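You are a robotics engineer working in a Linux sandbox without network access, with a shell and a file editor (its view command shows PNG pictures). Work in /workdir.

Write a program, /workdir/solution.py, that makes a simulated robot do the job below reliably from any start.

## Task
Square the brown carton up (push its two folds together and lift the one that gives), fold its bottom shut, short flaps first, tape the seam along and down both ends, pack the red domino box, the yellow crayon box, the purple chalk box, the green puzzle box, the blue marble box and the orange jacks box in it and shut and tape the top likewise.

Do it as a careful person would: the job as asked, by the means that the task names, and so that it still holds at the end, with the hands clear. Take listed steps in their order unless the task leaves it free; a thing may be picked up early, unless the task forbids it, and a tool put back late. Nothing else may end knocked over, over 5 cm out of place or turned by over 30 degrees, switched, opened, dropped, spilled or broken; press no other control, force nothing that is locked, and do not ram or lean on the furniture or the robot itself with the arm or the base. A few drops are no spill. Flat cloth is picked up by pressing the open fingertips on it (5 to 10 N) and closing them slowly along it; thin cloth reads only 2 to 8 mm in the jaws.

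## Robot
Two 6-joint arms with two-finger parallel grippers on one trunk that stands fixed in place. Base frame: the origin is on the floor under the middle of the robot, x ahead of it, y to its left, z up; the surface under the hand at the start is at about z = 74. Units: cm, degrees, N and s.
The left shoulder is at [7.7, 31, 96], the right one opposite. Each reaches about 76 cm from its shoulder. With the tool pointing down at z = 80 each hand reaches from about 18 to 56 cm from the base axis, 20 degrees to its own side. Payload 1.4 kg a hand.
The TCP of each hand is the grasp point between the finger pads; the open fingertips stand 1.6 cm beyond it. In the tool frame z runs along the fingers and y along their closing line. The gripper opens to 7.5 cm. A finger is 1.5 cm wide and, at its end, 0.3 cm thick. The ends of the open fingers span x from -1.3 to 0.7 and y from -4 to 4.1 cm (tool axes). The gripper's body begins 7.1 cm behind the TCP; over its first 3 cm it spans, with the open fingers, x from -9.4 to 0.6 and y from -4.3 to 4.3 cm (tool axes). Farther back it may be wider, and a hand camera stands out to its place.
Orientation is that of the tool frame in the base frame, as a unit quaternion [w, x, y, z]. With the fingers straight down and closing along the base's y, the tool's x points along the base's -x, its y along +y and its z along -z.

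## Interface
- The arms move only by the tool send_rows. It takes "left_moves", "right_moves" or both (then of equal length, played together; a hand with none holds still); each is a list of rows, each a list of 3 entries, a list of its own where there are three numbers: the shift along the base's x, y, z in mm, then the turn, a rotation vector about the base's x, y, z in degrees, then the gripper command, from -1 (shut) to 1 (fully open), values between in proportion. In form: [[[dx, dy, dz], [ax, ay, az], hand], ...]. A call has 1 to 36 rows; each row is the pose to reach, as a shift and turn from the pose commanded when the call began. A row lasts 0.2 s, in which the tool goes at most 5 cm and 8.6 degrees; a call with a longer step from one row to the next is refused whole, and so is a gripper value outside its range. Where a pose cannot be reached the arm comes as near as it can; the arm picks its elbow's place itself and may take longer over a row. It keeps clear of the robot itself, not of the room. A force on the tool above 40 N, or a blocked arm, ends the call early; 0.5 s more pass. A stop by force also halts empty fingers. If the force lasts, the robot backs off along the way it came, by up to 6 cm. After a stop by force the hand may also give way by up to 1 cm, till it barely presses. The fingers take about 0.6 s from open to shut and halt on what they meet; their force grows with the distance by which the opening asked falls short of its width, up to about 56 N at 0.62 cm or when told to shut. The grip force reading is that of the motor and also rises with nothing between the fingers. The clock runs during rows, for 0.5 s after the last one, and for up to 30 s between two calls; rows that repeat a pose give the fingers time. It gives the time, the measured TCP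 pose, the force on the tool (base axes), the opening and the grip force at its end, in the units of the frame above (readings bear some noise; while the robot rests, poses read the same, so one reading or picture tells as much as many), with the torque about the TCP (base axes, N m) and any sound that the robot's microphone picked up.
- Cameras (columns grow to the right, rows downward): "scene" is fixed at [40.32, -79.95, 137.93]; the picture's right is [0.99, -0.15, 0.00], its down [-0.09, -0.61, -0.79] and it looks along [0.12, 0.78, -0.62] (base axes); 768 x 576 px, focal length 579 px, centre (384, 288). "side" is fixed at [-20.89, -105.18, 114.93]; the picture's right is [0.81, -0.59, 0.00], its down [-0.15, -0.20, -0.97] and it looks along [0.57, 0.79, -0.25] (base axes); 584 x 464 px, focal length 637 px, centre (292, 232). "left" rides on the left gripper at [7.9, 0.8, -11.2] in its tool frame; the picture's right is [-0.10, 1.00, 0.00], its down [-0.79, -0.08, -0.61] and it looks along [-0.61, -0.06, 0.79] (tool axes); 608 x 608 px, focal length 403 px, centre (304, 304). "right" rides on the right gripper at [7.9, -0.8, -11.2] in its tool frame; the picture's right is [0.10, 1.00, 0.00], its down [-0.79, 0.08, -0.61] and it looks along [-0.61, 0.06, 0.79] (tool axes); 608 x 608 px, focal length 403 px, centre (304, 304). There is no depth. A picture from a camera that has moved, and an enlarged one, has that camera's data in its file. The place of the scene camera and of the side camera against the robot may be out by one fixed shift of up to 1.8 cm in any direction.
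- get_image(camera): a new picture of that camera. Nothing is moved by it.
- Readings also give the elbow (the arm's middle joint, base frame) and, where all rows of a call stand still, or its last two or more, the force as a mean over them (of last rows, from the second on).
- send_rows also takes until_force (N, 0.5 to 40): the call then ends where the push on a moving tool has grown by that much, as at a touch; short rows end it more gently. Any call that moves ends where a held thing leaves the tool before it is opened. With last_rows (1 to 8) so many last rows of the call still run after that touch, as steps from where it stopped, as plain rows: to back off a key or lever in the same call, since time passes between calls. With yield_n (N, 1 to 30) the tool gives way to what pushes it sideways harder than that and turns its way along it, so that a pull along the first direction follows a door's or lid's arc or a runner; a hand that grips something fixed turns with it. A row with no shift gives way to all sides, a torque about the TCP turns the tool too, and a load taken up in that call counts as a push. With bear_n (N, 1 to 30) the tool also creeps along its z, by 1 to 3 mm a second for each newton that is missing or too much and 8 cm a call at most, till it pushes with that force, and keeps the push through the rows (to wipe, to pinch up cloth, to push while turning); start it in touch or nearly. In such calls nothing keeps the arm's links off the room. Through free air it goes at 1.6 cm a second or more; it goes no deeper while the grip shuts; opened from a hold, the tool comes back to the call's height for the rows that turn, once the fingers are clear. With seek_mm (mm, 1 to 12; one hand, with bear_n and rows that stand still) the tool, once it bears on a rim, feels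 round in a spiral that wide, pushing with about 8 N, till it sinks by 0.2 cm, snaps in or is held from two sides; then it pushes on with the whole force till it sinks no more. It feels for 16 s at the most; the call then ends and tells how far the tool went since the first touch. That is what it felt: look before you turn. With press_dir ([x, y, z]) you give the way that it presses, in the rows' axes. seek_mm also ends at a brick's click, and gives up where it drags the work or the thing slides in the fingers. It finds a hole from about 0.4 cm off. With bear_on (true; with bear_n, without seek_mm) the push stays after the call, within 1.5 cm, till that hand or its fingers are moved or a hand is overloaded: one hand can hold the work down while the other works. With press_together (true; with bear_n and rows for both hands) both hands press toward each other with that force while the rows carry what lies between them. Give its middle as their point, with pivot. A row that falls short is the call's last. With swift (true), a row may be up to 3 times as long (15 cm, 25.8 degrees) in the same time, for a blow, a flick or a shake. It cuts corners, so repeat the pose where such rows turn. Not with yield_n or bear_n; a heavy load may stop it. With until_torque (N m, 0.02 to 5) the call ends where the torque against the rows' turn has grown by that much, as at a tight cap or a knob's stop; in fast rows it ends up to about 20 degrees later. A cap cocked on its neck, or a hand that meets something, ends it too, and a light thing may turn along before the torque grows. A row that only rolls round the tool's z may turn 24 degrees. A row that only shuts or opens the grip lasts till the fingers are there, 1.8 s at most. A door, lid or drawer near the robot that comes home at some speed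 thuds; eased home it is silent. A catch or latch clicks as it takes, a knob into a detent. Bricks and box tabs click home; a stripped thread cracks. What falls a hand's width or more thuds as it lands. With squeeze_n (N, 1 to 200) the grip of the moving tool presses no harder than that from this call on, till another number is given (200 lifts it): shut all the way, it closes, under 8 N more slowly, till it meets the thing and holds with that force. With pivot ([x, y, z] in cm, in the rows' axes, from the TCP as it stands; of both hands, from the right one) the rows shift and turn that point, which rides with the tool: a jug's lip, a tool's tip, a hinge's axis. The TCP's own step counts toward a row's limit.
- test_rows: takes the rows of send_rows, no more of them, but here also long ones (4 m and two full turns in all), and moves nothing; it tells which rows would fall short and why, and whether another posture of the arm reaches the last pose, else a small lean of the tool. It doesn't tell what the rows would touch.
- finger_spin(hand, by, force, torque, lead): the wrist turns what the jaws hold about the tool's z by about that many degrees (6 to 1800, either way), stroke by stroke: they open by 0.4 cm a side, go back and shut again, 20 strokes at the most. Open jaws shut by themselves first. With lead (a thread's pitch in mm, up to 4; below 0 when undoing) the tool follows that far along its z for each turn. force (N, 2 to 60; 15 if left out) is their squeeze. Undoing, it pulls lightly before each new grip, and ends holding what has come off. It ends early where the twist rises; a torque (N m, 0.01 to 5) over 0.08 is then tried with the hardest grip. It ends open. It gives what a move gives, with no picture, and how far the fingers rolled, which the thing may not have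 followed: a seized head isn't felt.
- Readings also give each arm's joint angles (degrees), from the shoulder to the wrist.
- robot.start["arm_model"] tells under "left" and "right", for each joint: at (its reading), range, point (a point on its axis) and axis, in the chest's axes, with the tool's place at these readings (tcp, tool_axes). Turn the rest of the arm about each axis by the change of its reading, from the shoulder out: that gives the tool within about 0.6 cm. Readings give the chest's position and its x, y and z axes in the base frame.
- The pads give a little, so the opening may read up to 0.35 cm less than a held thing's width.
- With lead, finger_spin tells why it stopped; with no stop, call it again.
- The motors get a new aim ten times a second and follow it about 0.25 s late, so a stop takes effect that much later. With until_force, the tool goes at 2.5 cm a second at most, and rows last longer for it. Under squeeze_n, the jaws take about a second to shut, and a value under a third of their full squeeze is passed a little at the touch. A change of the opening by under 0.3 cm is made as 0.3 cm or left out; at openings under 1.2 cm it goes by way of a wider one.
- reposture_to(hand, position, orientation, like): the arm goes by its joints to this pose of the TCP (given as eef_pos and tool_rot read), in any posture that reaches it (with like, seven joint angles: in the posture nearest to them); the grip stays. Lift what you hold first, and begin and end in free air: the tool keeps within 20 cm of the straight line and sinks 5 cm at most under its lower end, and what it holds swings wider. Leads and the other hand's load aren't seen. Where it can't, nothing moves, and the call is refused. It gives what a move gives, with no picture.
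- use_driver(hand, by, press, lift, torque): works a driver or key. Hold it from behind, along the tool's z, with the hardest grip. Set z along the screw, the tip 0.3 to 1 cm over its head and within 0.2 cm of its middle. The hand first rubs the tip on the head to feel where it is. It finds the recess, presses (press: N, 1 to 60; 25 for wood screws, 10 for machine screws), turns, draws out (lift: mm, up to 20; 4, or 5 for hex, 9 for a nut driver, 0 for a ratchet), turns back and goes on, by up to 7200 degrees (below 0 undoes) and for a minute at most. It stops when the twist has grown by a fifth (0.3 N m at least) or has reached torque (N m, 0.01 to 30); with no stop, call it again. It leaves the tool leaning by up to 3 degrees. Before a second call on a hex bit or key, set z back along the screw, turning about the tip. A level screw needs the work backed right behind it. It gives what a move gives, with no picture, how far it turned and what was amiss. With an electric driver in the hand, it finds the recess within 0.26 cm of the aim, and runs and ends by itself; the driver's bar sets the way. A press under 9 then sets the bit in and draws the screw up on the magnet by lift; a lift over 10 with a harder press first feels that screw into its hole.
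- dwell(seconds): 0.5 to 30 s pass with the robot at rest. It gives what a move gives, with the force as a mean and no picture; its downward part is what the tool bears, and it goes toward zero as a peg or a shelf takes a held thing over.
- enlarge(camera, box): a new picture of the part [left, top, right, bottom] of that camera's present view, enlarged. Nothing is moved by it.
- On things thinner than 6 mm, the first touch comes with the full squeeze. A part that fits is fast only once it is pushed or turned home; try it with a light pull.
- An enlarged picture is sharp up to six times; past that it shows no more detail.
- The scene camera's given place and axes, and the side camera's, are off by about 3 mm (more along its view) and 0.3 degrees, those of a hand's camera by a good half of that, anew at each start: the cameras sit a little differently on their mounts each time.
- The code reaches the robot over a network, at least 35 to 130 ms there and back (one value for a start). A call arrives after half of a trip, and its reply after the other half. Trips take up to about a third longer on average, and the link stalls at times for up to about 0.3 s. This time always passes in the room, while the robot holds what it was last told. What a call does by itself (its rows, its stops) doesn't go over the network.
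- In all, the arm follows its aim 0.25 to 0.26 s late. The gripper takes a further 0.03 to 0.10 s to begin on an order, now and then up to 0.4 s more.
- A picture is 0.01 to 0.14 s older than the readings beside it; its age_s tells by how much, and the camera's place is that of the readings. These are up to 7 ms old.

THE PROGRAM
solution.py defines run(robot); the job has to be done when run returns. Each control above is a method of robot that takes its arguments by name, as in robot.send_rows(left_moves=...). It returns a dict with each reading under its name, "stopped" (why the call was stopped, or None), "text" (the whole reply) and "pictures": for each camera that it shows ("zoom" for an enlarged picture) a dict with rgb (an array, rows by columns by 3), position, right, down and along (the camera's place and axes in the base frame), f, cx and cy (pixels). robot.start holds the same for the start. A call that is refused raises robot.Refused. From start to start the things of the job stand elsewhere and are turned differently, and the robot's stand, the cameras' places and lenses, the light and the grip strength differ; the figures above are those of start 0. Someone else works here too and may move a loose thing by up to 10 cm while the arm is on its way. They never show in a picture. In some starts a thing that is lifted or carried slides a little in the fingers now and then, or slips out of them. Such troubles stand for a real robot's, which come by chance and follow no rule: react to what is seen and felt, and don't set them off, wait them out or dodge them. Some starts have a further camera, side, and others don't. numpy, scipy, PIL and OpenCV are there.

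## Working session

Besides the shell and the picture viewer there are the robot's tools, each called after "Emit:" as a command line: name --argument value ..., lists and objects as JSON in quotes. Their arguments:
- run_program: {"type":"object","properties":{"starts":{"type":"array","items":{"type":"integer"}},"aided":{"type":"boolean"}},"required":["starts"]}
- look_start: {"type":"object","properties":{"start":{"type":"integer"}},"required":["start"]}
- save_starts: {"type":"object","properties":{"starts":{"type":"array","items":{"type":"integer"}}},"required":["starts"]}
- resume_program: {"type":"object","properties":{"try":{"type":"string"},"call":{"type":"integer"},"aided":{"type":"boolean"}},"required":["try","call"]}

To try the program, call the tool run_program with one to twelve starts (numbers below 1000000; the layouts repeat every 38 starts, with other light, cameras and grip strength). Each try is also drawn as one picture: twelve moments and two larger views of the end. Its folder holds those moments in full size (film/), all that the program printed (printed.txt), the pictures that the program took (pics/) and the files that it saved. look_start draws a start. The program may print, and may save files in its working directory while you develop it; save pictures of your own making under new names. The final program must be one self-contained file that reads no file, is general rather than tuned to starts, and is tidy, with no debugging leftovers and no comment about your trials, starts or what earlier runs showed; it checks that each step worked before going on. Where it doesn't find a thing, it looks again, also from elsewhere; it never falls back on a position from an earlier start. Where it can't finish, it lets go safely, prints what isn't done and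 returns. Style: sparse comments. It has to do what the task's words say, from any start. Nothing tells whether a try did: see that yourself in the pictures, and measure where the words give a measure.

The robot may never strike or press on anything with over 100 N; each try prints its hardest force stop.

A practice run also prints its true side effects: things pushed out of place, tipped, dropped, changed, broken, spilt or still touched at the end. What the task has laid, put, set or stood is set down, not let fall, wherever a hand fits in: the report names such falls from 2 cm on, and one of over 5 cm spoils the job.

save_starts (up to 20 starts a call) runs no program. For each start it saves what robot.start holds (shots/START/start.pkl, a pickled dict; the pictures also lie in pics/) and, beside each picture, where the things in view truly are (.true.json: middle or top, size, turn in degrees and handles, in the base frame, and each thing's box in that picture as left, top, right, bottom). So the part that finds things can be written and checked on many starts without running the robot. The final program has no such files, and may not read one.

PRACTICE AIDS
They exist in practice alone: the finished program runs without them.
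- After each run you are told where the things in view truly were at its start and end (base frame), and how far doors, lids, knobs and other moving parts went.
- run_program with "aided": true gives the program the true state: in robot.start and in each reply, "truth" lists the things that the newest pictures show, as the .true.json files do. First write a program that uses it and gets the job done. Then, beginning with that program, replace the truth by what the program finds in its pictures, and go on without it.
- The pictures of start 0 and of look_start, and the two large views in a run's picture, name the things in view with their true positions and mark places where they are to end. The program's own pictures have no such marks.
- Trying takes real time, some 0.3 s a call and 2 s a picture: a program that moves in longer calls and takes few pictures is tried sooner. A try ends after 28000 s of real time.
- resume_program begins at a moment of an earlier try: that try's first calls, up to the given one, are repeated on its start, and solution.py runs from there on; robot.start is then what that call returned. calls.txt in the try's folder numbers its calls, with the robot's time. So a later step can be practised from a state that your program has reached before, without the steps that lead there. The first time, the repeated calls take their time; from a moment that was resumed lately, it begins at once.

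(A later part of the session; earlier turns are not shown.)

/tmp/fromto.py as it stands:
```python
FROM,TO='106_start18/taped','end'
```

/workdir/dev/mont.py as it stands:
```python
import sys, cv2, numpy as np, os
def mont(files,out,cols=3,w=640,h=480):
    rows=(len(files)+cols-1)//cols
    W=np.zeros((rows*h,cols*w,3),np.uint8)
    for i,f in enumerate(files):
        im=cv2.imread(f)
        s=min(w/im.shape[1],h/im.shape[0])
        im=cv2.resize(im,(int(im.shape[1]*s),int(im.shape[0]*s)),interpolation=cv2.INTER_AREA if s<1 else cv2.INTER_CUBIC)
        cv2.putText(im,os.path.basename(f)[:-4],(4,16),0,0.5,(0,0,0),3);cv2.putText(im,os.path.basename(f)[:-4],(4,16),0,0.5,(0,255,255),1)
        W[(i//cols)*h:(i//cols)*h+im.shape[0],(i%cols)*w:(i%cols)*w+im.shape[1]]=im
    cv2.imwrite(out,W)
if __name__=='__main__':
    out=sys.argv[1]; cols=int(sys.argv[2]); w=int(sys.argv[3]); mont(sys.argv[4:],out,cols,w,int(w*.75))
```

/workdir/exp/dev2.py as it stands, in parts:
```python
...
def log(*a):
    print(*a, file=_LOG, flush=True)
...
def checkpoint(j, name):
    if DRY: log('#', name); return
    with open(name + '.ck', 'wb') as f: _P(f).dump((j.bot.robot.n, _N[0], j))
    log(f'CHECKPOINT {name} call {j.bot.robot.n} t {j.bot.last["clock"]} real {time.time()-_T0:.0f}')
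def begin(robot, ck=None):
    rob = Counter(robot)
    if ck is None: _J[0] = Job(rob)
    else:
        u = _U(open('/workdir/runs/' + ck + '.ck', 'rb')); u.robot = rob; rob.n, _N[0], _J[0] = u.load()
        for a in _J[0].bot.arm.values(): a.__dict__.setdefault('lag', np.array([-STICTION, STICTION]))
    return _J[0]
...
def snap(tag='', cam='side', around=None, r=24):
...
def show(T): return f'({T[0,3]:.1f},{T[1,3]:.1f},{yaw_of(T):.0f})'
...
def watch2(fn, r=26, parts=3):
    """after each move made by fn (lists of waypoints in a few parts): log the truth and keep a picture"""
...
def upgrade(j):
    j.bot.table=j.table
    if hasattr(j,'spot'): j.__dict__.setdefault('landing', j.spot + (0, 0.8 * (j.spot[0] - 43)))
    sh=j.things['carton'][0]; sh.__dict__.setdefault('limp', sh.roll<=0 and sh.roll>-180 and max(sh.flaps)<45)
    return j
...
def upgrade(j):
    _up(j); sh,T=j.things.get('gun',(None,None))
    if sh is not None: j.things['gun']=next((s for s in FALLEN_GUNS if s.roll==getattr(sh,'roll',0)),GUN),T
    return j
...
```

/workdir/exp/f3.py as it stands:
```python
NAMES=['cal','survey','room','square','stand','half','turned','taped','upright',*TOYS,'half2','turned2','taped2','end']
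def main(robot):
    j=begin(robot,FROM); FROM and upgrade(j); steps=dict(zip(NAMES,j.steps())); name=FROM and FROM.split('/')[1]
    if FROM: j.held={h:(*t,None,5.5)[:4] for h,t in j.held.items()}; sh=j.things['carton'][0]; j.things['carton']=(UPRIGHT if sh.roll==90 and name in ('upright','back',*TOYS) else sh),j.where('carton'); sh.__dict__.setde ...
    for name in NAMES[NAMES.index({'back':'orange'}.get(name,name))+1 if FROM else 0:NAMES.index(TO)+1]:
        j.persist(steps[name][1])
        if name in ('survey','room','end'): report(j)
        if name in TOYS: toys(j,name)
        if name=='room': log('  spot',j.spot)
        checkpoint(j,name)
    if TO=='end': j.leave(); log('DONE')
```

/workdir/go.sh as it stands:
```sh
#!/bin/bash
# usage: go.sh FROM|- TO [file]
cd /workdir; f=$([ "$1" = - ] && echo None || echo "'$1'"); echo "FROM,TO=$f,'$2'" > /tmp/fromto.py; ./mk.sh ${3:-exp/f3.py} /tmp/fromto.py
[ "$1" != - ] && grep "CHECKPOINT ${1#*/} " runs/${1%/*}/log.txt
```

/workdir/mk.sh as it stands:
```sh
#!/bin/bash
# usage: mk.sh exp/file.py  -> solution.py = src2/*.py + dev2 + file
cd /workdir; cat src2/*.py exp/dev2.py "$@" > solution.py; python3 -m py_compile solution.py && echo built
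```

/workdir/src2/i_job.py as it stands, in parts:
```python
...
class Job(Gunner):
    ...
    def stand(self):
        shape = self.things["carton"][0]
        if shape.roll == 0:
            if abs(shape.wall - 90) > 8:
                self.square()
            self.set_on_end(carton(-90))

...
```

```bash
cd /workdir; cat src2/d_bot.py
```

```text
# ---------------------------------------------------------------- motion

FINGER = np.array([(0.7, 0, 1.6), (-1.3, 0, 1.6), (0.7, 0.3, 1.6), (-1.3, 0.3, 1.6), (0.7, 0, -0.5), (-3.2, 0, -0.5),
                   (-1, 1.0, -0.5), (0.7, 0, -3), (-5.6, 0, -3), (-1.5, 2.0, -3), (0.7, 0, -6.5), (-8.8, 0, -6.5),
                   (-0.5, 3.3, -6.5), (-4, 3.5, -6.5)])
PALM = np.array([(x, y, z) for x in (-9.4, -4.4, 0.6) for y in (-4.5, 0, 4.5) for z in (-7.1, -11)])
LENS, SIGHT = vec(7.9, 0, -11.2), unit(vec(-0.61, 0, 0.79))
FINGER_EDGES = [(0, 4), (4, 7), (7, 10), (1, 5), (5, 8), (8, 11), (2, 6), (3, 6), (6, 9), (9, 12), (9, 13), (13, 11)]
MOST_LEAD = 9.9
TRUNK_FRONT, TRUNK_TOP = 18.0, 87.0
TRUNK = np.array(list(product((-8, TRUNK_FRONT), (-40, 40), (80, TRUNK_TOP))))


@lru_cache(maxsize=None)
def outline(opening):
    """Points strewn over the hand, in the tool's frame."""
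    finger = np.vstack([np.linspace(FINGER[i], FINGER[j], 4) for i, j in FINGER_EDGES]) + (0, opening / 2, 0)
    camera = LENS + 1.6 * np.vstack([np.eye(3), -np.eye(3)])
    neck = [(-4.4 + 3.8 * cosd(a), 3.8 * sind(a), z) for a in range(0, 360, 45) for z in (-14, -18)]
    return np.vstack([finger, finger * (1, -1, 1), PALM, camera, np.linspace(LENS, (1, 0, -12), 4), neck])


class Arm(Linkage):
    """What one arm is meant to do, and the command that makes its soft joints do it."""

    def __init__(self, hand):
        super().__init__(hand)
        self.name, self.nominal, self.mount = hand, Linkage(hand), np.zeros(6)
        self.goal = self.sent = self.turning = None
        self.adrift = False
        self.opening, self.push, self.way, self.trim = 7.5, np.zeros(3), np.zeros(6), np.zeros(6)
        self.lag = np.array([-STICTION, STICTION])
        self.carry()

    def carry(self, shape=None, grip=np.eye(4), weight=0.0, tip=FINGERTIP):
        """What the hand holds, the tool's pose in that thing's frame, its weight and the tool's point that counts."""
        self.load = apply(inv(grip), shape.rows[::3, 0]) if shape else np.zeros((0, 3))
        self.grip, self.weight, self.tip = grip, weight, tip

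    def strength(self, T, push):
        """The share of this push that the arm can give before it counts as blocked."""
        q = self.ik(T)[0]
        return min(1.0, MOST_LEAD / (gap(self.fk(q + self.give(q, push, self.tip)), self.fk(q))[0] + 1e-6))

    def command(self, T, push):
        q, push = self.ik(T)[0], push * self.strength(T, push)
        moved = np.abs(q - self.turning) > 0.15
        self.way = np.where(moved, np.sign(q - self.turning), self.way)
        self.turning = np.where(moved, q, self.turning)
        lead = self.give(q, push, self.tip)
        if self.weight:
            lead += self.give(q, Z * self.weight, apply(inv(self.grip), 2.5 * Z))
        q = np.clip(q + lead + self.trim + np.where(self.way > 0, self.lag[1], self.lag[0]), Q_LOW, Q_HIGH)
        q[2] = max(q[2], FORE_BEND + 6)
        return self.nominal.fk(q)

    def learn(self, before, now):
        """Notes by how much each joint has stopped short of its command, after a move through free air."""
        short = np.clip(self.nominal.ik(self.sent)[0] - now, -2.5, 2.5)
        for side, sign in enumerate((-1, 1)):
            telling = (self.way == sign) & ((now - before) * sign > 2)
            self.lag[side] += 0.35 * telling * (short - self.lag[side])

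    def pieces(self, q, opening):
        """The arm as convex pieces, each of points and a radius."""
        shoulder, elbow, pitch, wrist, T = self.chain(q)
        fingers = [(apply(T, (FINGER + (0, opening / 2, 0)) * (1, s, 1)), 0.0) for s in (-1, 1)]
        links = ((apply(T, (-4.4, 0, -12)), wrist, 3.8, 2), (wrist, pitch, 4.6, 3), (pitch, elbow, 3.8, 6),
                 (elbow, shoulder, 4.3, 6), (apply(T, LENS), apply(T, (1, 0, -13)), 1.6, 3))
        return fingers + [(apply(T, PALM), 0.0)] + [(np.linspace(a, b, n), r) for a, b, r, n in links]

    def from_trunk(self, q):
        balls = self.balls(q)
        balls = balls[np.linalg.norm(balls[:, :3] - self.base, axis=1) > 12]
        off = balls[:, [0, 2]] - (TRUNK_FRONT, TRUNK_TOP)
        return (np.linalg.norm(off.clip(0), axis=1) + off.max(1).clip(None, 0) - balls[:, 3] / 2).min()

    def balls(self, q, opening=None):
        pieces = self.pieces(q, self.opening if opening is None else opening) + [(apply(self.fk(q), self.load), 0.0)]
        return np.vstack([np.column_stack([pts, np.full(len(pts), r)]) for pts, r in pieces])


def distance(balls, others):
    return (np.linalg.norm(balls[:, None, :3] - others[:, :3], axis=2) - balls[:, 3:] - others[:, 3]).min()


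class Bot:
    """Moves the hands through poses given in the base frame, and takes pictures."""

    def __init__(self, robot):
        self.robot, self.last, self.heard = robot, robot.start, ""
        self.arm = {h: Arm(h) for h in HANDS}
        self.scene, self.scene_error = robot.start["pictures"]["scene"], np.zeros(6)
        self.obstacles, self.gains, self.table = {}, {}, None
        for h, arm in self.arm.items():
            arm.opening, arm.turning = self.width(h), self.joints(h)
            arm.sent, arm.goal = self.reported(h), self.read(h)

    def reported(self, hand):
        w, x, y, z = self.last[hand + "_tool_rot"]
        return pose(self.last[hand + "_eef_pos"], Rotation.from_quat([x, y, z, w]).as_matrix())

    def joints(self, hand):
        return self.arm[hand].nominal.ik(self.reported(hand))[0]

    def read(self, hand):
        return self.arm[hand].fk(self.joints(hand))

    def goal(self, hand):
        return self.arm[hand].goal

    def width(self, hand):
        return float(self.last[hand + "_gripper_width"])

    def tip(self, hand):
        return apply(self.read(hand), self.arm[hand].tip)

    def miss(self, hand):
        return self.tip(hand) - apply(self.goal(hand), self.arm[hand].tip)

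    def idle(self, hands=HANDS):
        return [h for h in hands if not np.any(self.arm[h].push)]

    def cramped(self, hand, T):
        """Whether this command takes the arm close to the trunk or to the other arm."""
        return self.room(hand, self.arm[hand].nominal.ik(T)[0], but=("table", *self.obstacles)) < 1.5

    def send(self, rows, opening=None, **options):
        """Sends commands as they are, splitting long steps. Returns the reason if they were cut short."""
        rows = {h: [self.arm[h].sent] + r for h, r in rows.items()}
        fine = {h: [] for h in rows}
        for i in range(1, len(next(iter(rows.values())))):
            steps = np.array([gap(r[i - 1], r[i]) for r in rows.values()]) / (4.9, 8.4)
            n = max(1, int(np.ceil(steps.max())))
            for h, r in rows.items():
                fine[h] += [blend(r[i - 1], r[i], (k + 1) / n) for k in range(n)]
        count, grips = len(next(iter(fine.values()))), {}
        for h in fine:
            arm = self.arm[h]
            old, arm.opening = arm.opening, (opening or {}).get(h, arm.opening)
            grips[h] = np.clip(2 * np.linspace(old, arm.opening, count + 1)[1:] / 7.5 - 1, -1, 1)
        for first in range(0, count, 36):
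            moves = {}
            for h, r in fine.items():
                arm = self.arm[h]
                moves[h + "_moves"] = [[(10 * (T[:3, 3] - arm.sent[:3, 3])).tolist(),
                                        to_rotvec(T[:3, :3] @ arm.sent[:3, :3].T).tolist(), float(grip)]
                                       for T, grip in zip(r[first:first + 36], grips[h][first:])]
            try:
                if any(self.cramped(h, T) for h, r in fine.items() for T in r[first:first + 36][::-2]):
                    verdict = self.robot.test_rows(**moves)["text"]
                    expect("fall short" not in verdict, verdict)
                self.last = self.robot.send_rows(**moves, **options)
            except self.robot.Refused as refusal:
                raise Failure(f"a move was refused: {refusal}")
            for h, r in fine.items():
                self.arm[h].sent = r[first:first + 36][-1]
            self.heard += "".join(line for line in self.last["text"].splitlines() if line.startswith("heard"))
            why = self.last["stopped"] or "; ".join(str(v) for k, v in self.last.items() if "out of reach" in k)
            if why and not self.resume(why, min(36, count - first)):
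                halted, meant = HANDS if self.last["stopped"] else list(fine), {h: self.arm[h].sent for h in HANDS}
                for h in halted:
                    lag = 0 if self.last["stopped"] else np.where(self.arm[h].way > 0, *self.arm[h].lag[::-1])
                    self.arm[h].sent, self.arm[h].adrift = self.arm[h].nominal.fk(self.joints(h) + lag), True
                # a pinched flap that turns on its crease is reported as lost, though the jaws still have it
                lost = re.search(r"row (\d+) \((\w+) hand\).*left the tool", why)
                if lost and not self.arm[lost[2]].weight and self.width(lost[2]) > 0.1:
                    done = min(first + int(lost[1]), count - 1)
                    return self.send({h: fine.get(h, [meant[h]] * count)[done:] for h in HANDS}, **options)
                for h in halted:
                    self.arm[h].goal, self.arm[h].push, self.arm[h].trim = self.read(h), np.zeros(3), np.zeros(6)
                return why
        return None

    def resume(self, why, rows):
        """A soft wrist that ends a call under a light load passes for blocked; then the commands are given anew."""
        blocked = re.search(rf"row {rows} \((\w+) hand\): the arm was blocked", why)
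        arm = blocked and self.arm[blocked[1]]
        if not arm or not (arm.weight or np.any(arm.push)) or np.linalg.norm(self.miss(arm.name)) > 4.5:
            return False
        for hand in (OTHER[arm.name], arm.name):
            self.anchor(hand)
        return not any(arm.adrift for arm in self.arm.values())

    def anchor(self, hand):
        """After the robot has changed a command by itself: sets it to the one that is on record here."""
        arm = self.arm[hand]
        arm.adrift, (x, y, z, w) = True, Rotation.from_matrix(arm.sent[:3, :3]).as_quat()
        with suppress(self.robot.Refused):
            self.last = self.robot.reposture_to(hand=hand, position=arm.sent[:3, 3].tolist(), orientation=[w, x, y, z],
                                                like=self.last[hand + "_joint angles"])
            arm.adrift = bool(self.last["stopped"])

    def press_together(self, force, rows):
        """For a moment, presses the shut hands toward each other harder than commands alone can."""
        still = [[[0, 0, 0], [0, 0, 0], -1]] * rows
        self.last = self.robot.send_rows(left_moves=still, right_moves=still, bear_n=force, press_together=True)
        for hand in HANDS:
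            self.anchor(hand)

    def play(self, poses, push=None, **options):
        """One row for each pose; a hand's push changes evenly to the new one on the way."""
        poses = {**{h: [self.goal(h)] for h in push or {}}, **poses}
        count, rows = max(len(p) for p in poses.values()), {}
        for h, path in poses.items():
            arm = self.arm[h]
            old, new = arm.push, np.asarray((push or {}).get(h, arm.push), float)
            rows[h] = [arm.command(path[min(i, len(path) - 1)], old + (new - old) * (i + 1) / count)
                       for i in range(count)]
            arm.goal, arm.push = path[-1], new
        why = self.send(rows, **options)
        if why:
            raise Failure(why)

    def move(self, step=2.5, turn=6.0, rows=1, **ways):
        """Straight lines through each hand's waypoints; the hands pass their waypoints together."""
        options = {k: ways.pop(k) for k in list(ways) if k not in HANDS}
        ways = {h: [self.goal(h)] + (w if isinstance(w, list) else [w]) for h, w in ways.items()}
        poses = {h: [] for h in ways}
        for i in range(1, max(len(w) for w in ways.values())):
            ends = {h: (w[min(i - 1, len(w) - 1)], w[min(i, len(w) - 1)]) for h, w in ways.items()}
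            n = max(max(gap(*e)[0] / step, gap(*e)[1] / turn) for e in ends.values())
            n = max(rows, int(np.ceil(n - 1e-6)))
            for h, e in ends.items():
                poses[h] += [self.arm[h].eased(blend(*e, (k + 1) / n), self.arm[h].tip) for k in range(n)]
        if not options and self.idle(poses) == list(poses):
            poses = {h: path + path[-1:] * 2 for h, path in poses.items()}
        self.play(poses, **options)

    def press(self, rows=4, **forces):
        self.play({h: [self.goal(h)] * rows for h in forces}, forces)

    def settle(self, *hands, within=0.2, tries=3):
        """In free air: trims the commands until the tips are where they are meant to be."""
        for _ in range(tries):
            off = [h for h in hands if np.linalg.norm(self.miss(h)) > within]
            if not off:
                break
            for h in off:
                arm = self.arm[h]
                error = arm.ik(arm.goal)[0] - self.joints(h)
                error[np.abs(error) < 0.2 * STICTION + 0.05] = 0
                reverse = error * arm.way < 0
                arm.trim = np.clip(arm.trim + np.where(reverse, 0.3, 0.9) * error, -2.5, 2.5)
                arm.way = np.where(error != 0, np.sign(error), arm.way)
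            self.play({h: [self.goal(h)] * 2 for h in off})

    def creep(self, hand, path):
        """In free air, pose by pose: what the joints fall short by at each is added to the next command."""
        arm = self.arm[hand]
        for T in path:
            self.move(**{hand: T}, step=1.4, turn=3.5)
            if np.linalg.norm(self.miss(hand)) < 2.5:
                arm.trim = np.clip(arm.trim + 0.75 * (arm.ik(arm.goal)[0] - self.joints(hand)), -3, 3)

    def back_off(self, hand):
        """Takes the hand away from what it is close to."""
        arm = self.arm[hand]
        for way in (3.2 * Z - 2.5 * arm.goal[:3, 2], 5 * Z, 5 * Z + 2 * X, 4 * Z + 4 * X):
            arm.goal = self.read(hand)
            if self.room(hand, self.joints(hand)) > 2:
                return
            with suppress(Failure):
                return self.move(**{hand: shifted(arm.goal, way)}, step=1.2)

    def jaws(self, rows=4, squeeze=None, **widths):
        """Sets the openings, in cm."""
        for h, w in widths.items():
            self.arm[h].opening = w
        options = {} if squeeze is None else {"squeeze_n": squeeze}
        if widths:
            self.send({h: [self.arm[h].sent] * rows for h in widths}, **options)

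    def room(self, hand, q, opening=None, but=()):
        """How far the arm, at these joint angles, keeps from all else, and its load from the table's edge."""
        arm, other = self.arm[hand], self.arm[OTHER[hand]]
        balls = arm.balls(q, opening)
        gaps = [distance(balls, other.balls(other.ik(other.goal)[0])) - 4.5, arm.from_trunk(q)]
        gaps += [(shape.clearance(apply(inv(T), balls[:, :3])) - balls[:, 3]).min()
                 for name, (shape, T) in self.obstacles.items() if name not in but]
        if "table" not in but:
            gaps.append((balls[:, 2] - balls[:, 3]).min() - TABLE - 3)
            if arm.weight:
                gaps.append(self.table.inset([(arm.fk(q) @ inv(arm.grip))[:3, 3]]) - 3)
        return min(gaps)

    def route(self, hand, stations, step):
        arm, path = self.arm[hand], [stations[0]]
        for a, b in zip(stations, stations[1:]):
            probe = [arm.fk(a + (b - a) * t) for t in np.linspace(0, 1, 5)]
            n = 4 * max(max(gap(A, B)[0] / step, gap(A, B)[1] / (2 * step)) for A, B in zip(probe, probe[1:]))
            path += list(np.linspace(a, b, int(np.ceil(n)) + 1)[1:])
        return path

    def travel(self, hand, goal, step=3.5):
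        """Goes by the joints, over or round whatever is in the way."""
        arm = self.arm[hand]
        ends = [self.goal(hand), arm.eased(goal, arm.tip)]
        if arm.margin(ends[1]) < -1:
            raise Failure(f"the {hand} hand cannot reach {goal[:3, 3].round()}")
        qs = [arm.ik(T)[0] for T in ends]
        tight = [min(self.room(hand, q), 2.5) - 0.3 for q in qs]

        def aside(T, up, back, out=0):
            U = shifted(T, up * Z + back * unit((arm.base - T[:3, 3]) * (1, 1, 0)) + out * arm.side * Y)
            return arm.ik(arm.eased(U, arm.tip))[0]

        def slack(path, floor):
            least = np.inf
            for i, q in enumerate(path):
                wanted = min(2.5, tight[0] + 0.5 * i, tight[1] + 0.5 * (len(path) - 1 - i))
                least = min(least, self.room(hand, q) - wanted)
                if least < floor:
                    break
            return least

        detours = [(0, 0), (5, 0), (10, 0), (16, 2), (3, 9), (11, 10), (20, 10), (8, 18), (3, 2, 16)]
        best = (-np.inf, None)
        for first, second in sorted(((a, b) for a in detours for b in detours), key=lambda p: sum(p[0] + p[1])):
            vias = [aside(T, *d) for T, d in zip(ends, (first, second)) if any(d)]
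            if all((q > Q_LOW).all() and (q < Q_HIGH).all() for q in vias):
                path = self.route(hand, [qs[0], *vias, qs[1]], step)
                best = max(best, (slack(path, best[0]), path), key=lambda b: b[0])
                if best[0] >= 0:
                    break
        if best[0] < -2:
            raise Failure(f"the {hand} hand finds no free way to {goal[:3, 3].round()}")
        if arm.adrift:
            self.anchor(hand)
        arm.trim = np.zeros(6)
        self.play({hand: [arm.fk(q) for q in best[1][1:]] + [ends[1]] * 3})
        if not arm.weight and not arm.adrift:
            arm.learn(best[1][max(-5, -len(best[1]))], self.joints(hand))

    def veil(self, hand, q, points):
        """The share of the points that the arm, at these joint angles, hides from the scene camera."""
        balls, eye = self.arm[hand].balls(q), np.asarray(self.scene["position"])
        rays = (points - eye) / np.linalg.norm(points - eye, axis=1, keepdims=True)
        off = np.linalg.norm(np.cross(balls[:, None, :3] - eye, rays), axis=2)
        return (off < 1.25 * balls[:, 3:] + 2.5).any(0).mean()

    def rests(self, hand):
        """Joint angles at which the hand is up and out of the way."""
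        arm = self.arm[hand]
        turns = [rot(Z, arm.side * azimuth) for azimuth in range(-30, 76, 15)]
        poses = [pose(arm.base + R @ vec(r, 0, 6), R @ aim(leaning(X, 10), -X)) for R in turns for r in (19, 28)]
        return [q for q, _ in map(arm.ik, poses) if self.room(hand, q) > 5]

    def stand_back(self, points, hands=HANDS):
        """Takes the hands up and out of the scene camera's way to the points."""
        for h in self.idle(hands):
            arm = self.arm[h]
            now = arm.ik(arm.goal)[0]
            choices = [now] * int(self.room(h, now) > 3) + self.rests(h)
            if choices:
                q = min(choices, key=lambda q: self.veil(h, q, points) + 0.002 * gap(arm.fk(q), arm.goal)[0])
                if q is not now:
                    self.travel(h, arm.fk(q))

    def make_way(self, hand, *poses):
        """Takes the other arm back if it is near the hand's way through these poses."""
        arm, other = self.arm[hand], self.arm[OTHER[hand]]
        stations = [arm.ik(arm.eased(T, arm.tip))[0] for T in (arm.goal, *poses)]
        way = np.vstack([arm.balls(a + t * (b - a)) for a, b in zip(stations, stations[1:]) for t in (0.5, 0.75, 1)])
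        if self.idle([other.name]) and distance(way, other.balls(other.ik(other.goal)[0])) < 7.5:
            rest = max(self.rests(other.name), default=None,
                       key=lambda q: min(12, distance(way, other.balls(q))) - 0.02 * gap(other.fk(q), other.goal)[0])
            if rest is not None:
                self.travel(other.name, other.fk(rest))

    def picture(self, camera, around=None, radius=0.0):
        """A new picture; of the scene camera, enlarged about a point."""
        if camera in HANDS:
            self.last = self.robot.dwell(seconds=0.5)
        if around is None or camera != "scene":
            return self.robot.get_image(camera=camera)["pictures"][camera]
        whole = View(self.scene, camera_pose(self.scene))
        height, width = whole.free.shape
        half = np.array([4 / 3, 1]) * whole.f * radius / np.linalg.norm(around - whole.T[:3, 3])
        half *= min(1.0, width / 2 / half[0], height / 2 / half[1])
        middle = np.clip(whole.project(around), half, (width, height) - half)
        box = [int(c) for c in (*(middle - half), *(middle + half))]
        return self.robot.enlarge(camera=camera, box=box)["pictures"]["zoom"]

    def lens(self, view):
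        """The true pose of a view's camera, as far as the errors of the robot are known."""
        if view.camera not in HANDS:
            return nudged(view.given, self.scene_error)
        arm = self.arm[view.camera]
        return nudged(arm.fk(view.joints) @ inv(arm.nominal.fk(view.joints)) @ view.given, arm.mount)

    def view(self, camera, around=None, radius=0.0, picture=None):
        picture = picture or self.picture(camera, around, radius)
        view = View(picture, camera_pose(picture))
        view.camera, view.given = camera, view.T
        view.joints = self.joints(camera) if camera in HANDS else None
        view.T = self.lens(view)
        for h, arm in self.arm.items():
            pieces = arm.pieces(self.joints(h), self.width(h))
            for pts, radius in pieces[:3] if h == camera else pieces:
                view.cover(pts, 1.25 * radius + (0.6 if h == camera else 1.2))
        if self.gains.get(camera) is None:
            self.gains[camera] = view.cast()
        view.develop(np.ones(3) if self.gains[camera] is None else self.gains[camera])
        return view


def camera_pose(picture):
    left, _, right = np.linalg.svd(np.column_stack([picture[k] for k in ("right", "down", "along")]).astype(float))
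    return pose(picture["position"], left @ right)


def watching(target, eye, side):
    """The tool's pose with its camera at the eye and the target in the free upper half of the picture."""
    sight = rot(Y, 14) @ SIGHT
    return reaching(eye, aim(np.asarray(target) - eye, side) @ aim(sight, X).T, LENS)
```

```bash
cd /workdir; cat > exp/x1.py <<'E'
def main(robot):
    j=upgrade(begin(robot,FROM)); b=j.bot
    sh,T=j.things['carton']; log('  sleeve',sh.wall,show(T)); snap('0',r=24)
    watch2('set_on_end',r=24,parts=4)
    j.stand(); checkpoint(j,'stand')
E
./go.sh 106_start28/square stand exp/x1.py
```

```text
built
CHECKPOINT square call 156 t 263.4 real 318
```

Emit:
resume_program --try "106_start28" --call 156 --aided true

```text
start 28: the program ran to its end; ended at 310 s after 31 calls; force stops 0; side effects: none; picture: runs/114_start28/film.png
truly, at the start (base frame, cm): brown carton middle [50.1, -8.5, 74.2], turned -105.0 degrees; red domino box middle [41.0, 20.7, 75.7], turned -34.0 degrees; brown carton inside top [46.2, -7.4, 81.8], turned -105.0 degrees; yellow crayon box middle [51.9, 18.2, 75.1], turned -89.0 degrees; purple chalk box middle [71.6, 28.1, 75.3], turned -96.0 degrees; green puzzle box middle [65.1, 7.8, 75.8], turned -74.0 degrees; blue marble box middle [63.1, 36.7, 75.8], turned 146.0 degrees; orange jacks box middle [51.9, 34.2, 75.5], turned -167.0 degrees; brown carton back bottom flap middle [38.0, -20.7, 75.1], turned to 0.0 degrees (shut 90.0, open 0.0); brown carton front bottom flap middle [42.0, -6.2, 74.2], turned to 0.0 degrees (shut 90.0, open 0.0); brown carton left bottom flap middle [43.3, -3.0, 74.8], turned to 0.0 degrees (shut 90.0, open 0.0); brown carton right bottom flap middle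 [37.5, -24.2, 74.4], turned to -0.0 degrees (shut 90.0, open 0.0); brown carton back wall middle [46.1, -22.9, 75.1], turned to 178.0 degrees (shut 90.0, open 0.0); brown carton left wall middle [51.0, -5.1, 74.8], turned to 2.0 degrees (shut 90.0, open 0.0); brown carton right wall middle [45.2, -26.3, 74.4], turned to 2.0 degrees (shut 90.0, open 0.0); brown carton back top flap middle [54.2, -25.1, 75.1], turned to 0.0 degrees (shut 90.0, open 0.0)
truly, at the end (base frame, cm): brown carton middle [37.5, -7.4, 86.1], turned -98.0 degrees; red domino box middle [41.0, 20.7, 75.7], turned -34.0 degrees; brown carton inside top [45.1, -8.5, 90.1], turned -98.0 degrees; yellow crayon box middle [51.9, 18.2, 75.1], turned -89.0 degrees; purple chalk box middle [71.6, 28.1, 75.3], turned -96.0 degrees; green puzzle box middle [65.1, 7.8, 75.8], turned -74.0 degrees; blue marble box middle [63.1, 36.7, 75.8], turned 146.0 degrees; orange jacks box middle [51.9, 34.2, 75.5], turned -167.0 degrees; brown carton front bottom flap middle [37.5, -7.4, 94.5], turned to 0.0 degrees (shut 90.0, open 0.0); brown carton left bottom flap middle [46.6, 2.1, 94.1], turned to -0.5 degrees (shut 90.0, open 0.0); brown carton right bottom flap middle [43.5, -20.1, 94.1], turned to -0.0 degrees (shut 90.0, open 0.0); brown carton left wall middle [46.6, 2.1, 86.1], turned to 85.7 degrees (shut 90.0, open 0.0); brown carton right wall middle [43.5, -20.1, 86.1], turned to 85.7 degrees (shut 90.0, open 0.0); brown carton back bottom flap middle [52.5, -10.6, 94.5], turned to 1.4 degrees (shut 90.0, open 0.0); brown carton front top flap middle [37.6, -7.4, 77.8], turned to 1.4 degrees (shut 90.0, open 0.0); brown carton left top flap middle [46.6, 2.1, 78.2], turned to -0.0 degrees (shut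 90.0, open 0.0)
truly, parts that move: brown carton back bottom flap turns from 90 (shut) to 0 (open) degrees: 0 at the start, -0.7 to 2.2 on the way, 1.4 at the end; brown carton front bottom flap turns from 90 (shut) to 0 (open) degrees: 0 at the start, 0 to 0 on the way, 0 at the end; brown carton left bottom flap turns from 90 (shut) to 0 (open) degrees: 0 at the start, -0.5 to 0.4 on the way, -0.5 at the end; brown carton right bottom flap turns from 90 (shut) to 0 (open) degrees: -0 at the start, -0 to -0 on the way, -0 at the end; brown carton back wall turns from 90 (shut) to 0 (open) degrees: 178 at the start, 55.1 to 178 on the way, 94.3 at the end; brown carton left wall turns from 90 (shut) to 0 (open) degrees: 2 at the start, 2 to 135 on the way, 85.7 at the end; brown carton right wall turns from 90 (shut) to 0 (open) degrees: 2 at the start, 2 to 135 on the way, 85.7 at the end; brown carton back top flap turns from 90 (shut) to 0 (open) degrees: 0 at the start, 0 to 1.2 on the way, 1.1 at the end
```

```bash
cd /workdir; cut -c1-170 runs/114_start28/log.txt; python3 dev/mont.py pics/a.png 4 400 runs/114_start28/*snap.png
```

```text
  sleeve 92 (48.6,-11.9,-89)
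  TRUE 0 [48.1, -11.6, 74.2] yaw -89.0 tilt 0 wall 91.2 
  TRUE set_on_end2052 [48.4, -11.5, 74.2] yaw -90.0 tilt 0 wall 88.2 
       l [40.8 -8.4 89.6] e[-0.1 -0.2  0.1] w4.53
  TRUE set_on_end2057 [47.4, -10.4, 80.3] yaw -90.0 tilt 31 wall 86.5 
       l [48.9 -7.6 97.9] e[ 0.1  0.3 -1. ] w0.28
  TRUE set_on_end2057 [44.4, -9.9, 84.8] yaw -90.0 tilt 60 wall 86.5 
       l [54.3 -7.  99.6] e[ 0.1  0.4 -1. ] w0.28
  TRUE set_on_end2057 [41.1, -9.7, 86.1] yaw -89.0 tilt 79 wall 86.4 
       l [55.3 -6.6 97.3] e[0.6 0.4 0. ] w0.28
  TRUE set_on_end2057 [38.6, -9.7, 86.6] yaw -89.0 tilt 90 wall 85.9 bbf=2
       l [54.5 -6.5 94.7] e[0.9 0.3 1. ] w0.28
  TRUE set_on_end2059 [37.5, -7.4, 86.1] yaw -98.0 tilt 90 wall 85.7 
       l [53.7 -5.8 99.1] e[ 0.1  0.  -0.9] w3.47
  see stand:2068>set_on_end:2060 (46.0,-10.6,-90)->(45.4,-9.0,-99) r-90 w90 n884 sh0.58 sc0.23 v3 | [37.5, -7.4, 86.1] yaw -98.0 tilt 90 wall 85.7 
CHECKPOINT stand call 187 t 309.7 real 202
```

View /workdir/pics/a.png

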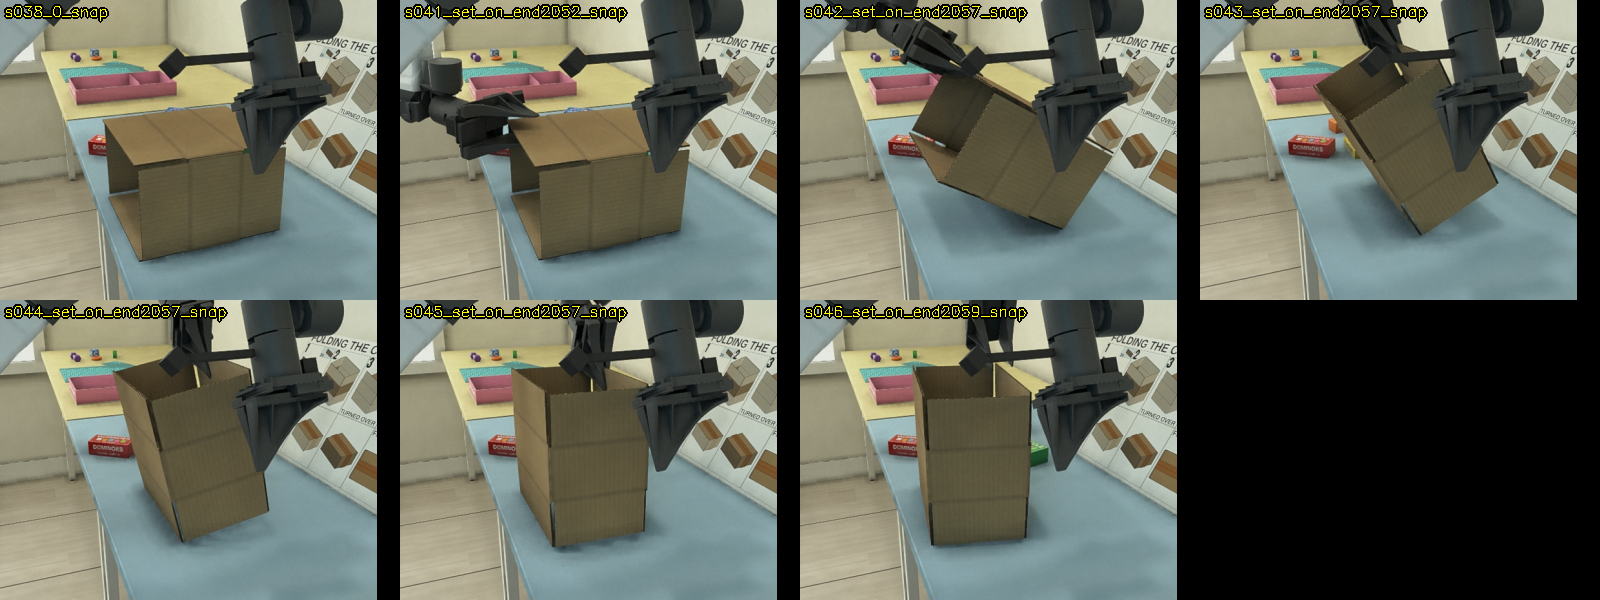

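```bash
cd /workdir; for d in runs/106_start{13,18,23,24,25,26,27,28}; do echo $d; grep -A3 "set_on_end:206[1]>jaws" $d/trace.txt | cut -c1-110; done; grep -h "turn_over:.*set_on_end" runs/10[26]_*/log.txt | cut -c1-150; tail -12 runs/114_start28/trace.txt | cut -c1-120
```

```text
runs/106_start13
168 set_on_end:2061>jaws:848 l [38.7 -7.  90.3] e[-0.2 -0.   0.7] r2 w0.29
169 stand:2075>set_on_end:2064 l [51.1 -9.4 95.6] e[ 0.5 -0.2  0.5] r2 w0.28
170 set_on_end:2065>jaws:848 l [51.1 -9.4 95.5] e[ 0.4 -0.2  0.4] r1 w3.49
171 stand:2075>set_on_end:2066 l [ 51.1  -8.2 100.5] e[ 0.4 -0.   0.6] r1 w3.49
--
587 set_on_end:2061>jaws:848 l [ 39.9 -20.7  89.9] e[-0.  -0.1  0.4] r1 w0.28
588 turn_over:2332>set_on_end:2064 l [ 51.3 -14.   88. ] e[0.6 0.2 0.4] r2 w0.28
589 set_on_end:2065>jaws:848 l [ 51.1 -14.1  88.1] e[0.4 0.1 0.4] r1 w3.49
590 turn_over:2332>set_on_end:2066 l [ 51.  -13.3  90.6] e[ 0.3 -0.1 -1.9] r1 w3.49
runs/106_start18
167 set_on_end:2061>jaws:848 l [38.6 -8.2 89.9] e[-0.1  0.   0.3] r1 w0.34
168 stand:2075>set_on_end:2064 l [51.2 -9.4 95.6] e[ 0.5 -0.2  0.5] r2 w0.29
169 set_on_end:2065>jaws:848 l [51.2 -9.3 95. ] e[ 0.5 -0.1 -0.1] r1 w3.48
170 stand:2075>set_on_end:2066 l [51.  -8.4 98.9] e[ 0.4 -0.2 -1.1] r0 w3.48
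runs/106_start23
157 set_on_end:2061>jaws:848 l [ 39.9 -10.1  90.2] e[ 0.3 -0.   0.7] r1 w0.28
158 stand:2075>set_on_end:2064 l [ 51.  -11.2  95.5] e[ 0.3 -0.   0.4] r1 w0.28
159 set_on_end:2065>jaws:848 l [ 50.9 -11.3  95. ] e[ 0.2 -0.1 -0.1] r1 w3.5
160 stand:2075>set_on_end:2066 l [ 50.9 -10.3 100.3] e[ 0.2 -0.1  0.4] r1 w3.5
--
547 set_on_end:2061>jaws:848 l [ 39.2 -20.4  90.1] e[-0.  -0.2  0.5] r1 w0.28
548 turn_over:2332>set_on_end:2064 l [ 51.3 -14.3  88.2] e[ 0.6 -0.1  0.5] r2 w0.28
549 set_on_end:2065>jaws:848 l [ 51.1 -14.4  88. ] e[ 0.5 -0.2  0.4] r2 w3.5
550 turn_over:2332>set_on_end:2066 l [ 50.6 -13.3  91.6] e[-0.1 -0.2 -1. ] r1 w3.5
runs/106_start24
156 set_on_end:2061>jaws:848 l [39.6 -9.1 90.3] e[ 0.2 -0.1  0.7] r2 w0.3
157 stand:2075>set_on_end:2064 l [ 50.9 -11.4  95.5] e[ 0.2 -0.2  0.4] r1 w0.3
158 set_on_end:2065>jaws:848 l [ 50.9 -11.4  95.3] e[ 0.2 -0.2  0.2] r1 w3.48
159 stand:2075>set_on_end:2066 l [ 50.8 -10.3 100.2] e[ 0.1 -0.1  0.3] r1 w3.48
runs/106_start25
246 set_on_end:2061>jaws:848 l [ 37.6 -13.2  90. ] e[ 0.1 -0.   0.5] r1 w0.27
247 stand:2075>set_on_end:2064 l [ 51.5 -11.5  95.5] e[ 0.9 -0.3  0.4] r2 w0.27
248 set_on_end:2065>jaws:848 l [ 51.4 -11.5  95.5] e[ 0.8 -0.3  0.4] r2 w3.47
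249 stand:2075>set_on_end:2066 l [ 51.  -10.6 100.1] e[ 0.3 -0.4  0.1] r1 w3.47
--
648 set_on_end:2061>jaws:848 l [ 39.  -20.8  89.6] e[ 0.  -0.1  0. ] r1 w0.27
649 turn_over:2332>set_on_end:2064 l [ 51.5 -14.1  88. ] e[0.8 0.1 0.3] r2 w0.27
650 set_on_end:2065>jaws:848 l [ 51.3 -14.1  87.8] e[0.7 0.1 0.1] r2 w3.47
651 turn_over:2332>set_on_end:2066 l [ 51.  -13.2  91.7] e[ 0.3  0.  -0.9] r0 w3.47
runs/106_start26
265 set_on_end:2061>jaws:848 l [42.6  1.  89.9] e[ 0.3 -0.   0.4] r1 w0.28
266 stand:2075>set_on_end:2064 l [57.  -4.4 95.2] e[0.3 0.1 0.6] r1 w0.28
267 set_on_end:2065>jaws:848 l [56.9 -4.5 95.3] e[0.3 0.  0.7] r1 w3.48
268 stand:2075>set_on_end:2066 l [ 57.   -3.7 100.2] e[ 0.3 -0.2  0. ] r1 w3.48
--
794 set_on_end:2061>jaws:848 l [ 40.5 -14.5  89.5] e[-0.1 -0.1 -0. ] r0 w0.28
795 turn_over:2332>set_on_end:2064 l [57.2 -4.3 87.7] e[0.5 0.1 0.6] r2 w0.28
796 set_on_end:2065>jaws:848 l [57.  -4.4 87.7] e[0.3 0.  0.6] r1 w3.48
797 turn_over:2332>set_on_end:2066 l [56.9 -3.6 91.8] e[ 0.2 -0.1 -0.9] r0 w3.48
runs/106_start27
187 set_on_end:2061>jaws:848 l [36.9 -7.7 90.2] e[ 0.1 -0.2  0.7] r1 w0.29
188 stand:2075>set_on_end:2064 l [51.3 -9.  95.2] e[0.6 0.2 0.1] r2 w0.29
189 set_on_end:2065>jaws:848 l [51.1 -9.1 94.9] e[ 0.5  0.1 -0.3] r1 w3.49
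190 stand:2075>set_on_end:2066 l [50.9 -8.3 98.8] e[ 0.2 -0.1 -1.1] r1 w3.49
--
584 set_on_end:2061>jaws:848 l [ 39.7 -19.5  89.5] e[ 0.1  0.  -0. ] r1 w0.28
585 turn_over:2332>set_on_end:2064 l [ 50.9 -14.2  87.5] e[ 0.2 -0.  -0.2] r1 w0.28
586 set_on_end:2065>jaws:848 l [ 50.8 -14.2  87.5] e[ 0.1 -0.  -0.2] r1 w3.48
587 turn_over:2332>set_on_end:2066 l [ 50.9 -13.4  91.2] e[ 0.2 -0.2 -1.4] r0 w3.48
runs/106_start28
164 set_on_end:2061>jaws:848 l [40.9 -8.5 89.7] e[ 0.  -0.2  0.2] r0 w0.28
165 stand:2075>set_on_end:2064 l [54.3 -6.8 94.6] e[0.6 0.  0.9] r2 w0.28
166 set_on_end:2065>jaws:848 l [54.  -6.9 94.8] e[ 0.3 -0.1  1. ] r2 w3.47
167 stand:2075>set_on_end:2066 l [53.6 -5.9 98.9] e[-0.1 -0.1 -1. ] r1 w3.47
  see turn_over:2319>set_on_end:2058 (43.0,-13.0,-90)->(43.4,-12.9,-89) r90 w90 n343 sh0.85 sc0.52 v1 | [36.0, -13.2, 78.7] yaw 90.0 tilt 90 wall 88.4
  see turn_over:2319>set_on_end:2058 (43.0,-13.0,-90)->(43.4,-12.5,-90) r90 w90 n849 sh0.67 sc0.42 v3 | [37.0, -13.3, 78.7] yaw 90.0 tilt 90 wall 87.4
  see turn_over:2319>set_on_end:2058 (43.0,-13.0,-90)->(43.7,-12.6,-90) r90 w90 n854 sh0.74 sc0.32 v3 | [36.8, -13.0, 78.7] yaw 90.0 tilt 90 wall 89.5
  see turn_over:2319>set_on_end:2058 (43.0,-13.0,-90)->(43.3,-13.0,-90) r90 w90 n876 sh0.73 sc0.40 v3 | [35.2, -13.1, 78.7] yaw 91.0 tilt 90 wall 88.6
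  see turn_over:2319>set_on_end:2058 (43.0,-13.0,-90)->(42.9,-12.6,-90) r90 w90 n846 sh0.69 sc0.34 v3 | [35.3, -13.2, 78.7] yaw 91.0 tilt 90 wall 89.9
  see turn_over:2332>set_on_end:2067 (43.0,-13.0,-90)->(43.6,-12.5,-90) r90 w90 n338 sh0.83 sc0.49 v1 | [36.4, -12.3, 78.7] yaw 90.0 tilt 90 wall 89.5
  see turn_over:2332>set_on_end:2067 (43.0,-13.0,-90)->(43.6,-12.9,-90) r90 w90 n816 sh0.69 sc0.38 v3 | [36.4, -13.3, 78.7] yaw 91.0 tilt 90 wall 90.5
  see turn_over:2332>set_on_end:2067 (43.0,-13.0,-90)->(44.0,-12.7,-90) r90 w90 n352 sh0.88 sc0.48 v1 | [36.7, -13.0, 78.7] yaw 90.0 tilt 90 wall 89.5
  see turn_over:2332>set_on_end:2067 (49.0,-8.2,-90)->(49.6,-7.6,-89) r90 w90 n353 sh0.87 sc0.48 v1 | [42.7, -8.3, 78.7] yaw 91.0 tilt 90 wall 88.4 fb
  see turn_over:2332>set_on_end:2067 (43.0,-13.0,-90)->(42.9,-13.1,-89) r90 w90 n364 sh0.87 sc0.51 v1 | [35.2, -13.5, 78.7] yaw 91.0 tilt 90 wall 89.5
165 stand:2068>set_on_end:2052 l [40.8 -8.4 89.6] e[-0.1 -0.2  0.1] r0 w4.53
167 set_on_end:2053>settle:822 l [40.9 -8.3 89.4] e[ 0.1 -0.  -0.1] r1 w4.53
168 set_on_end:2054>jaws:848 l [41.  -8.6 89.7] e[ 0.2 -0.3  0.2] r1 w0.28
169 stand:2068>set_on_end:2057 l [48.9 -7.6 97.9] e[ 0.1  0.3 -1. ] r1 w0.28
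171 stand:2068>set_on_end:2057 l [54.3 -7.  99.6] e[ 0.1  0.4 -1. ] r1 w0.28
173 stand:2068>set_on_end:2057 l [55.3 -6.6 97.3] e[0.6 0.4 0. ] r1 w0.28
175 stand:2068>set_on_end:2057 l [54.5 -6.5 94.7] e[0.9 0.3 1. ] r3 w0.28
177 set_on_end:2058>jaws:848 l [54.2 -6.8 94.9] e[ 0.5 -0.   1.1] r2 w3.47
178 stand:2068>set_on_end:2059 l [53.7 -5.8 99.1] e[ 0.1  0.  -0.9] r1 w3.47
180 stand_back:934>travel:907 l [ 21.5  20.2 100.7] e[0.1 0.  0.2] r1 w3.47
182 glance:1105>travel:907 l [ 31.9   3.4 101.3] e[ 0.1  0.1 -0.3] r1 w3.47
185 glance:1105>travel:907 r [ 31.5 -18.  105.6] e[ 0.  -0.   0.2] r1 w0.0
```

```bash
cd /workdir; ls runs | wc -l; grep "slide.*clamp.*r-90" runs/*/log.txt | grep -v "bbf=[89]\|fbf=[89]" | cut -c6-190 | tail -20; echo; grep -c "has moved" runs/*/log.txt | grep -v ":0" | wc -l;  grep -B1 "has moved" runs/*/log.txt | grep "has moved" | cut -c6-120 | tail -30
```

```text
175
088_start6/log.txt:  see slide:1538>clamp:1516 (45.0,-13.0,-90)->(38.8,-14.2,-85) r-90 w90 n760 sh0.46 sc0.01 v3 | [35.4, -13.7, 86.1] yaw -60.0 tilt 90 wall 65.5 
088_start6/log.txt:  see slide:1538>clamp:1516 (42.3,-10.2,-61)->(41.3,-7.2,-43) r-90 w90 n699 sh0.30 sc0.11 v3 | [36.1, -13.1, 86.1] yaw -41.0 tilt 90 wall 65.6 
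088_start6/log.txt:  see slide:1538>clamp:1516 (45.0,-13.0,-46)->(42.0,-8.8,-47) r-90 w90 n721 sh0.44 sc0.14 v3 | [36.2, -14.1, 86.1] yaw -46.0 tilt 90 wall 64.6 
088_start6/log.txt:  see slide:1538>clamp:1516 (43.9,-8.7,-53)->(40.7,-11.8,-53) r-90 w90 n743 sh0.43 sc0.10 v3 | [37.5, -13.3, 86.1] yaw -29.0 tilt 90 wall 64.6 
088_start6/log.txt:  see slide:1538>clamp:1516 (40.7,-11.8,-53)->(42.4,-12.5,-47) r-90 w90 n814 sh0.48 sc0.06 v3 | [39.0, -15.0, 86.1] yaw -28.0 tilt 90 wall 70.7 
088_start6/log.txt:  see slide:1538>clamp:1516 (42.7,-8.2,-28)->(41.2,-6.3,-28) r-90 w90 n822 sh0.34 sc-0.08 v3 | [37.4, -13.3, 86.1] yaw -28.0 tilt 90 wall 63.8 
088_start6/log.txt:  see slide:1538>clamp:1516 (41.2,-6.3,-28)->(40.3,-11.2,-55) r-90 w90 n701 sh0.48 sc0.12 v3 | [37.3, -12.1, 86.1] yaw -29.0 tilt 90 wall 63.8 
088_start6/log.txt:  see slide:1538>clamp:1516 (40.3,-11.2,-55)->(42.6,-11.9,-43) r-90 w90 n857 sh0.48 sc0.10 v3 | [39.1, -15.0, 86.1] yaw -26.0 tilt 90 wall 71.9 
088_start6/log.txt:  see slide:1538>clamp:1516 (45.0,-13.0,-46)->(41.7,-8.3,-47) r-90 w90 n721 sh0.46 sc0.12 v3 | [36.0, -13.8, 86.1] yaw -46.0 tilt 90 wall 63.5 
102_start16/log.txt:  see slide:1609>clamp:1587 (43.0,-13.0,-90)->(42.9,-13.0,-88) r-90 w90 n852 sh0.55 sc0.40 v3 | [34.8, -13.8, 86.1] yaw -88.0 tilt 90 wall 90.4 bbf=36 lbf=86 rbf=85
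102_start18/log.txt:  see slide:1609>clamp:1587 (43.0,-13.0,-90)->(43.9,-13.2,-90) r-90 w90 n899 sh0.60 sc0.40 v3 | [35.1, -13.1, 86.1] yaw -89.0 tilt 90 wall 90.6 bbf=31 lbf=86 rbf=84
106_start28/log.txt:  see slide:1618>clamp:1596 (46.0,-10.6,-90)->(43.1,-10.9,-94) r-90 w90 n816 sh0.40 sc0.03 v3 | [39.8, -9.4, 86.1] yaw -68.0 tilt 90 wall 64.6 

12
050_start8/log.txt:  !! FAIL take:1109>plan:1238 the yellow box has moved
059_start0/log.txt:  !! FAIL take:1147>plan:1313 the yellow box has moved
059_start0/log.txt:  !! FAIL take:1147>plan:1313 the yellow box has moved
059_start4/log.txt:  !! FAIL take:1147>plan:1313 the red box has moved
077_start0/log.txt:  !! FAIL spread_long_flaps:1870>approach:1364 the carton has moved
077_start0/log.txt:ABORT Moved('the carton has moved') [('main', 2285), ('<lambda>', 2280), ('fold_short_flaps', 18
088_start1/log.txt:  !! FAIL take:1224>plan:1608 the tape gun has moved
088_start2/log.txt:  !! FAIL take:1224>plan:1406 the red box has moved
088_start6/log.txt:  !! FAIL clamp:1503>approach:1424 the carton has moved
088_start6/log.txt:  !! FAIL clamp:1503>approach:1424 the carton has moved
088_start6/log.txt:  !! FAIL clamp:1503>approach:1424 the carton has moved
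094_start1/log.txt:  !! FAIL take:1257>plan:1700 the tape gun has moved
101_start12/log.txt:  !! FAIL take:1268>plan:1320 the yellow has moved
101_start19/log.txt:  !! FAIL take:1268>plan:1320 the gun has moved
102_start22/log.txt:  !! FAIL take:1287>plan:1339 the green has moved
102_start22/log.txt:  !! FAIL clamp:1573>approach:1491 the carton has moved
106_start26/log.txt:  !! FAIL take:1296>plan:1348 the orange has moved
```

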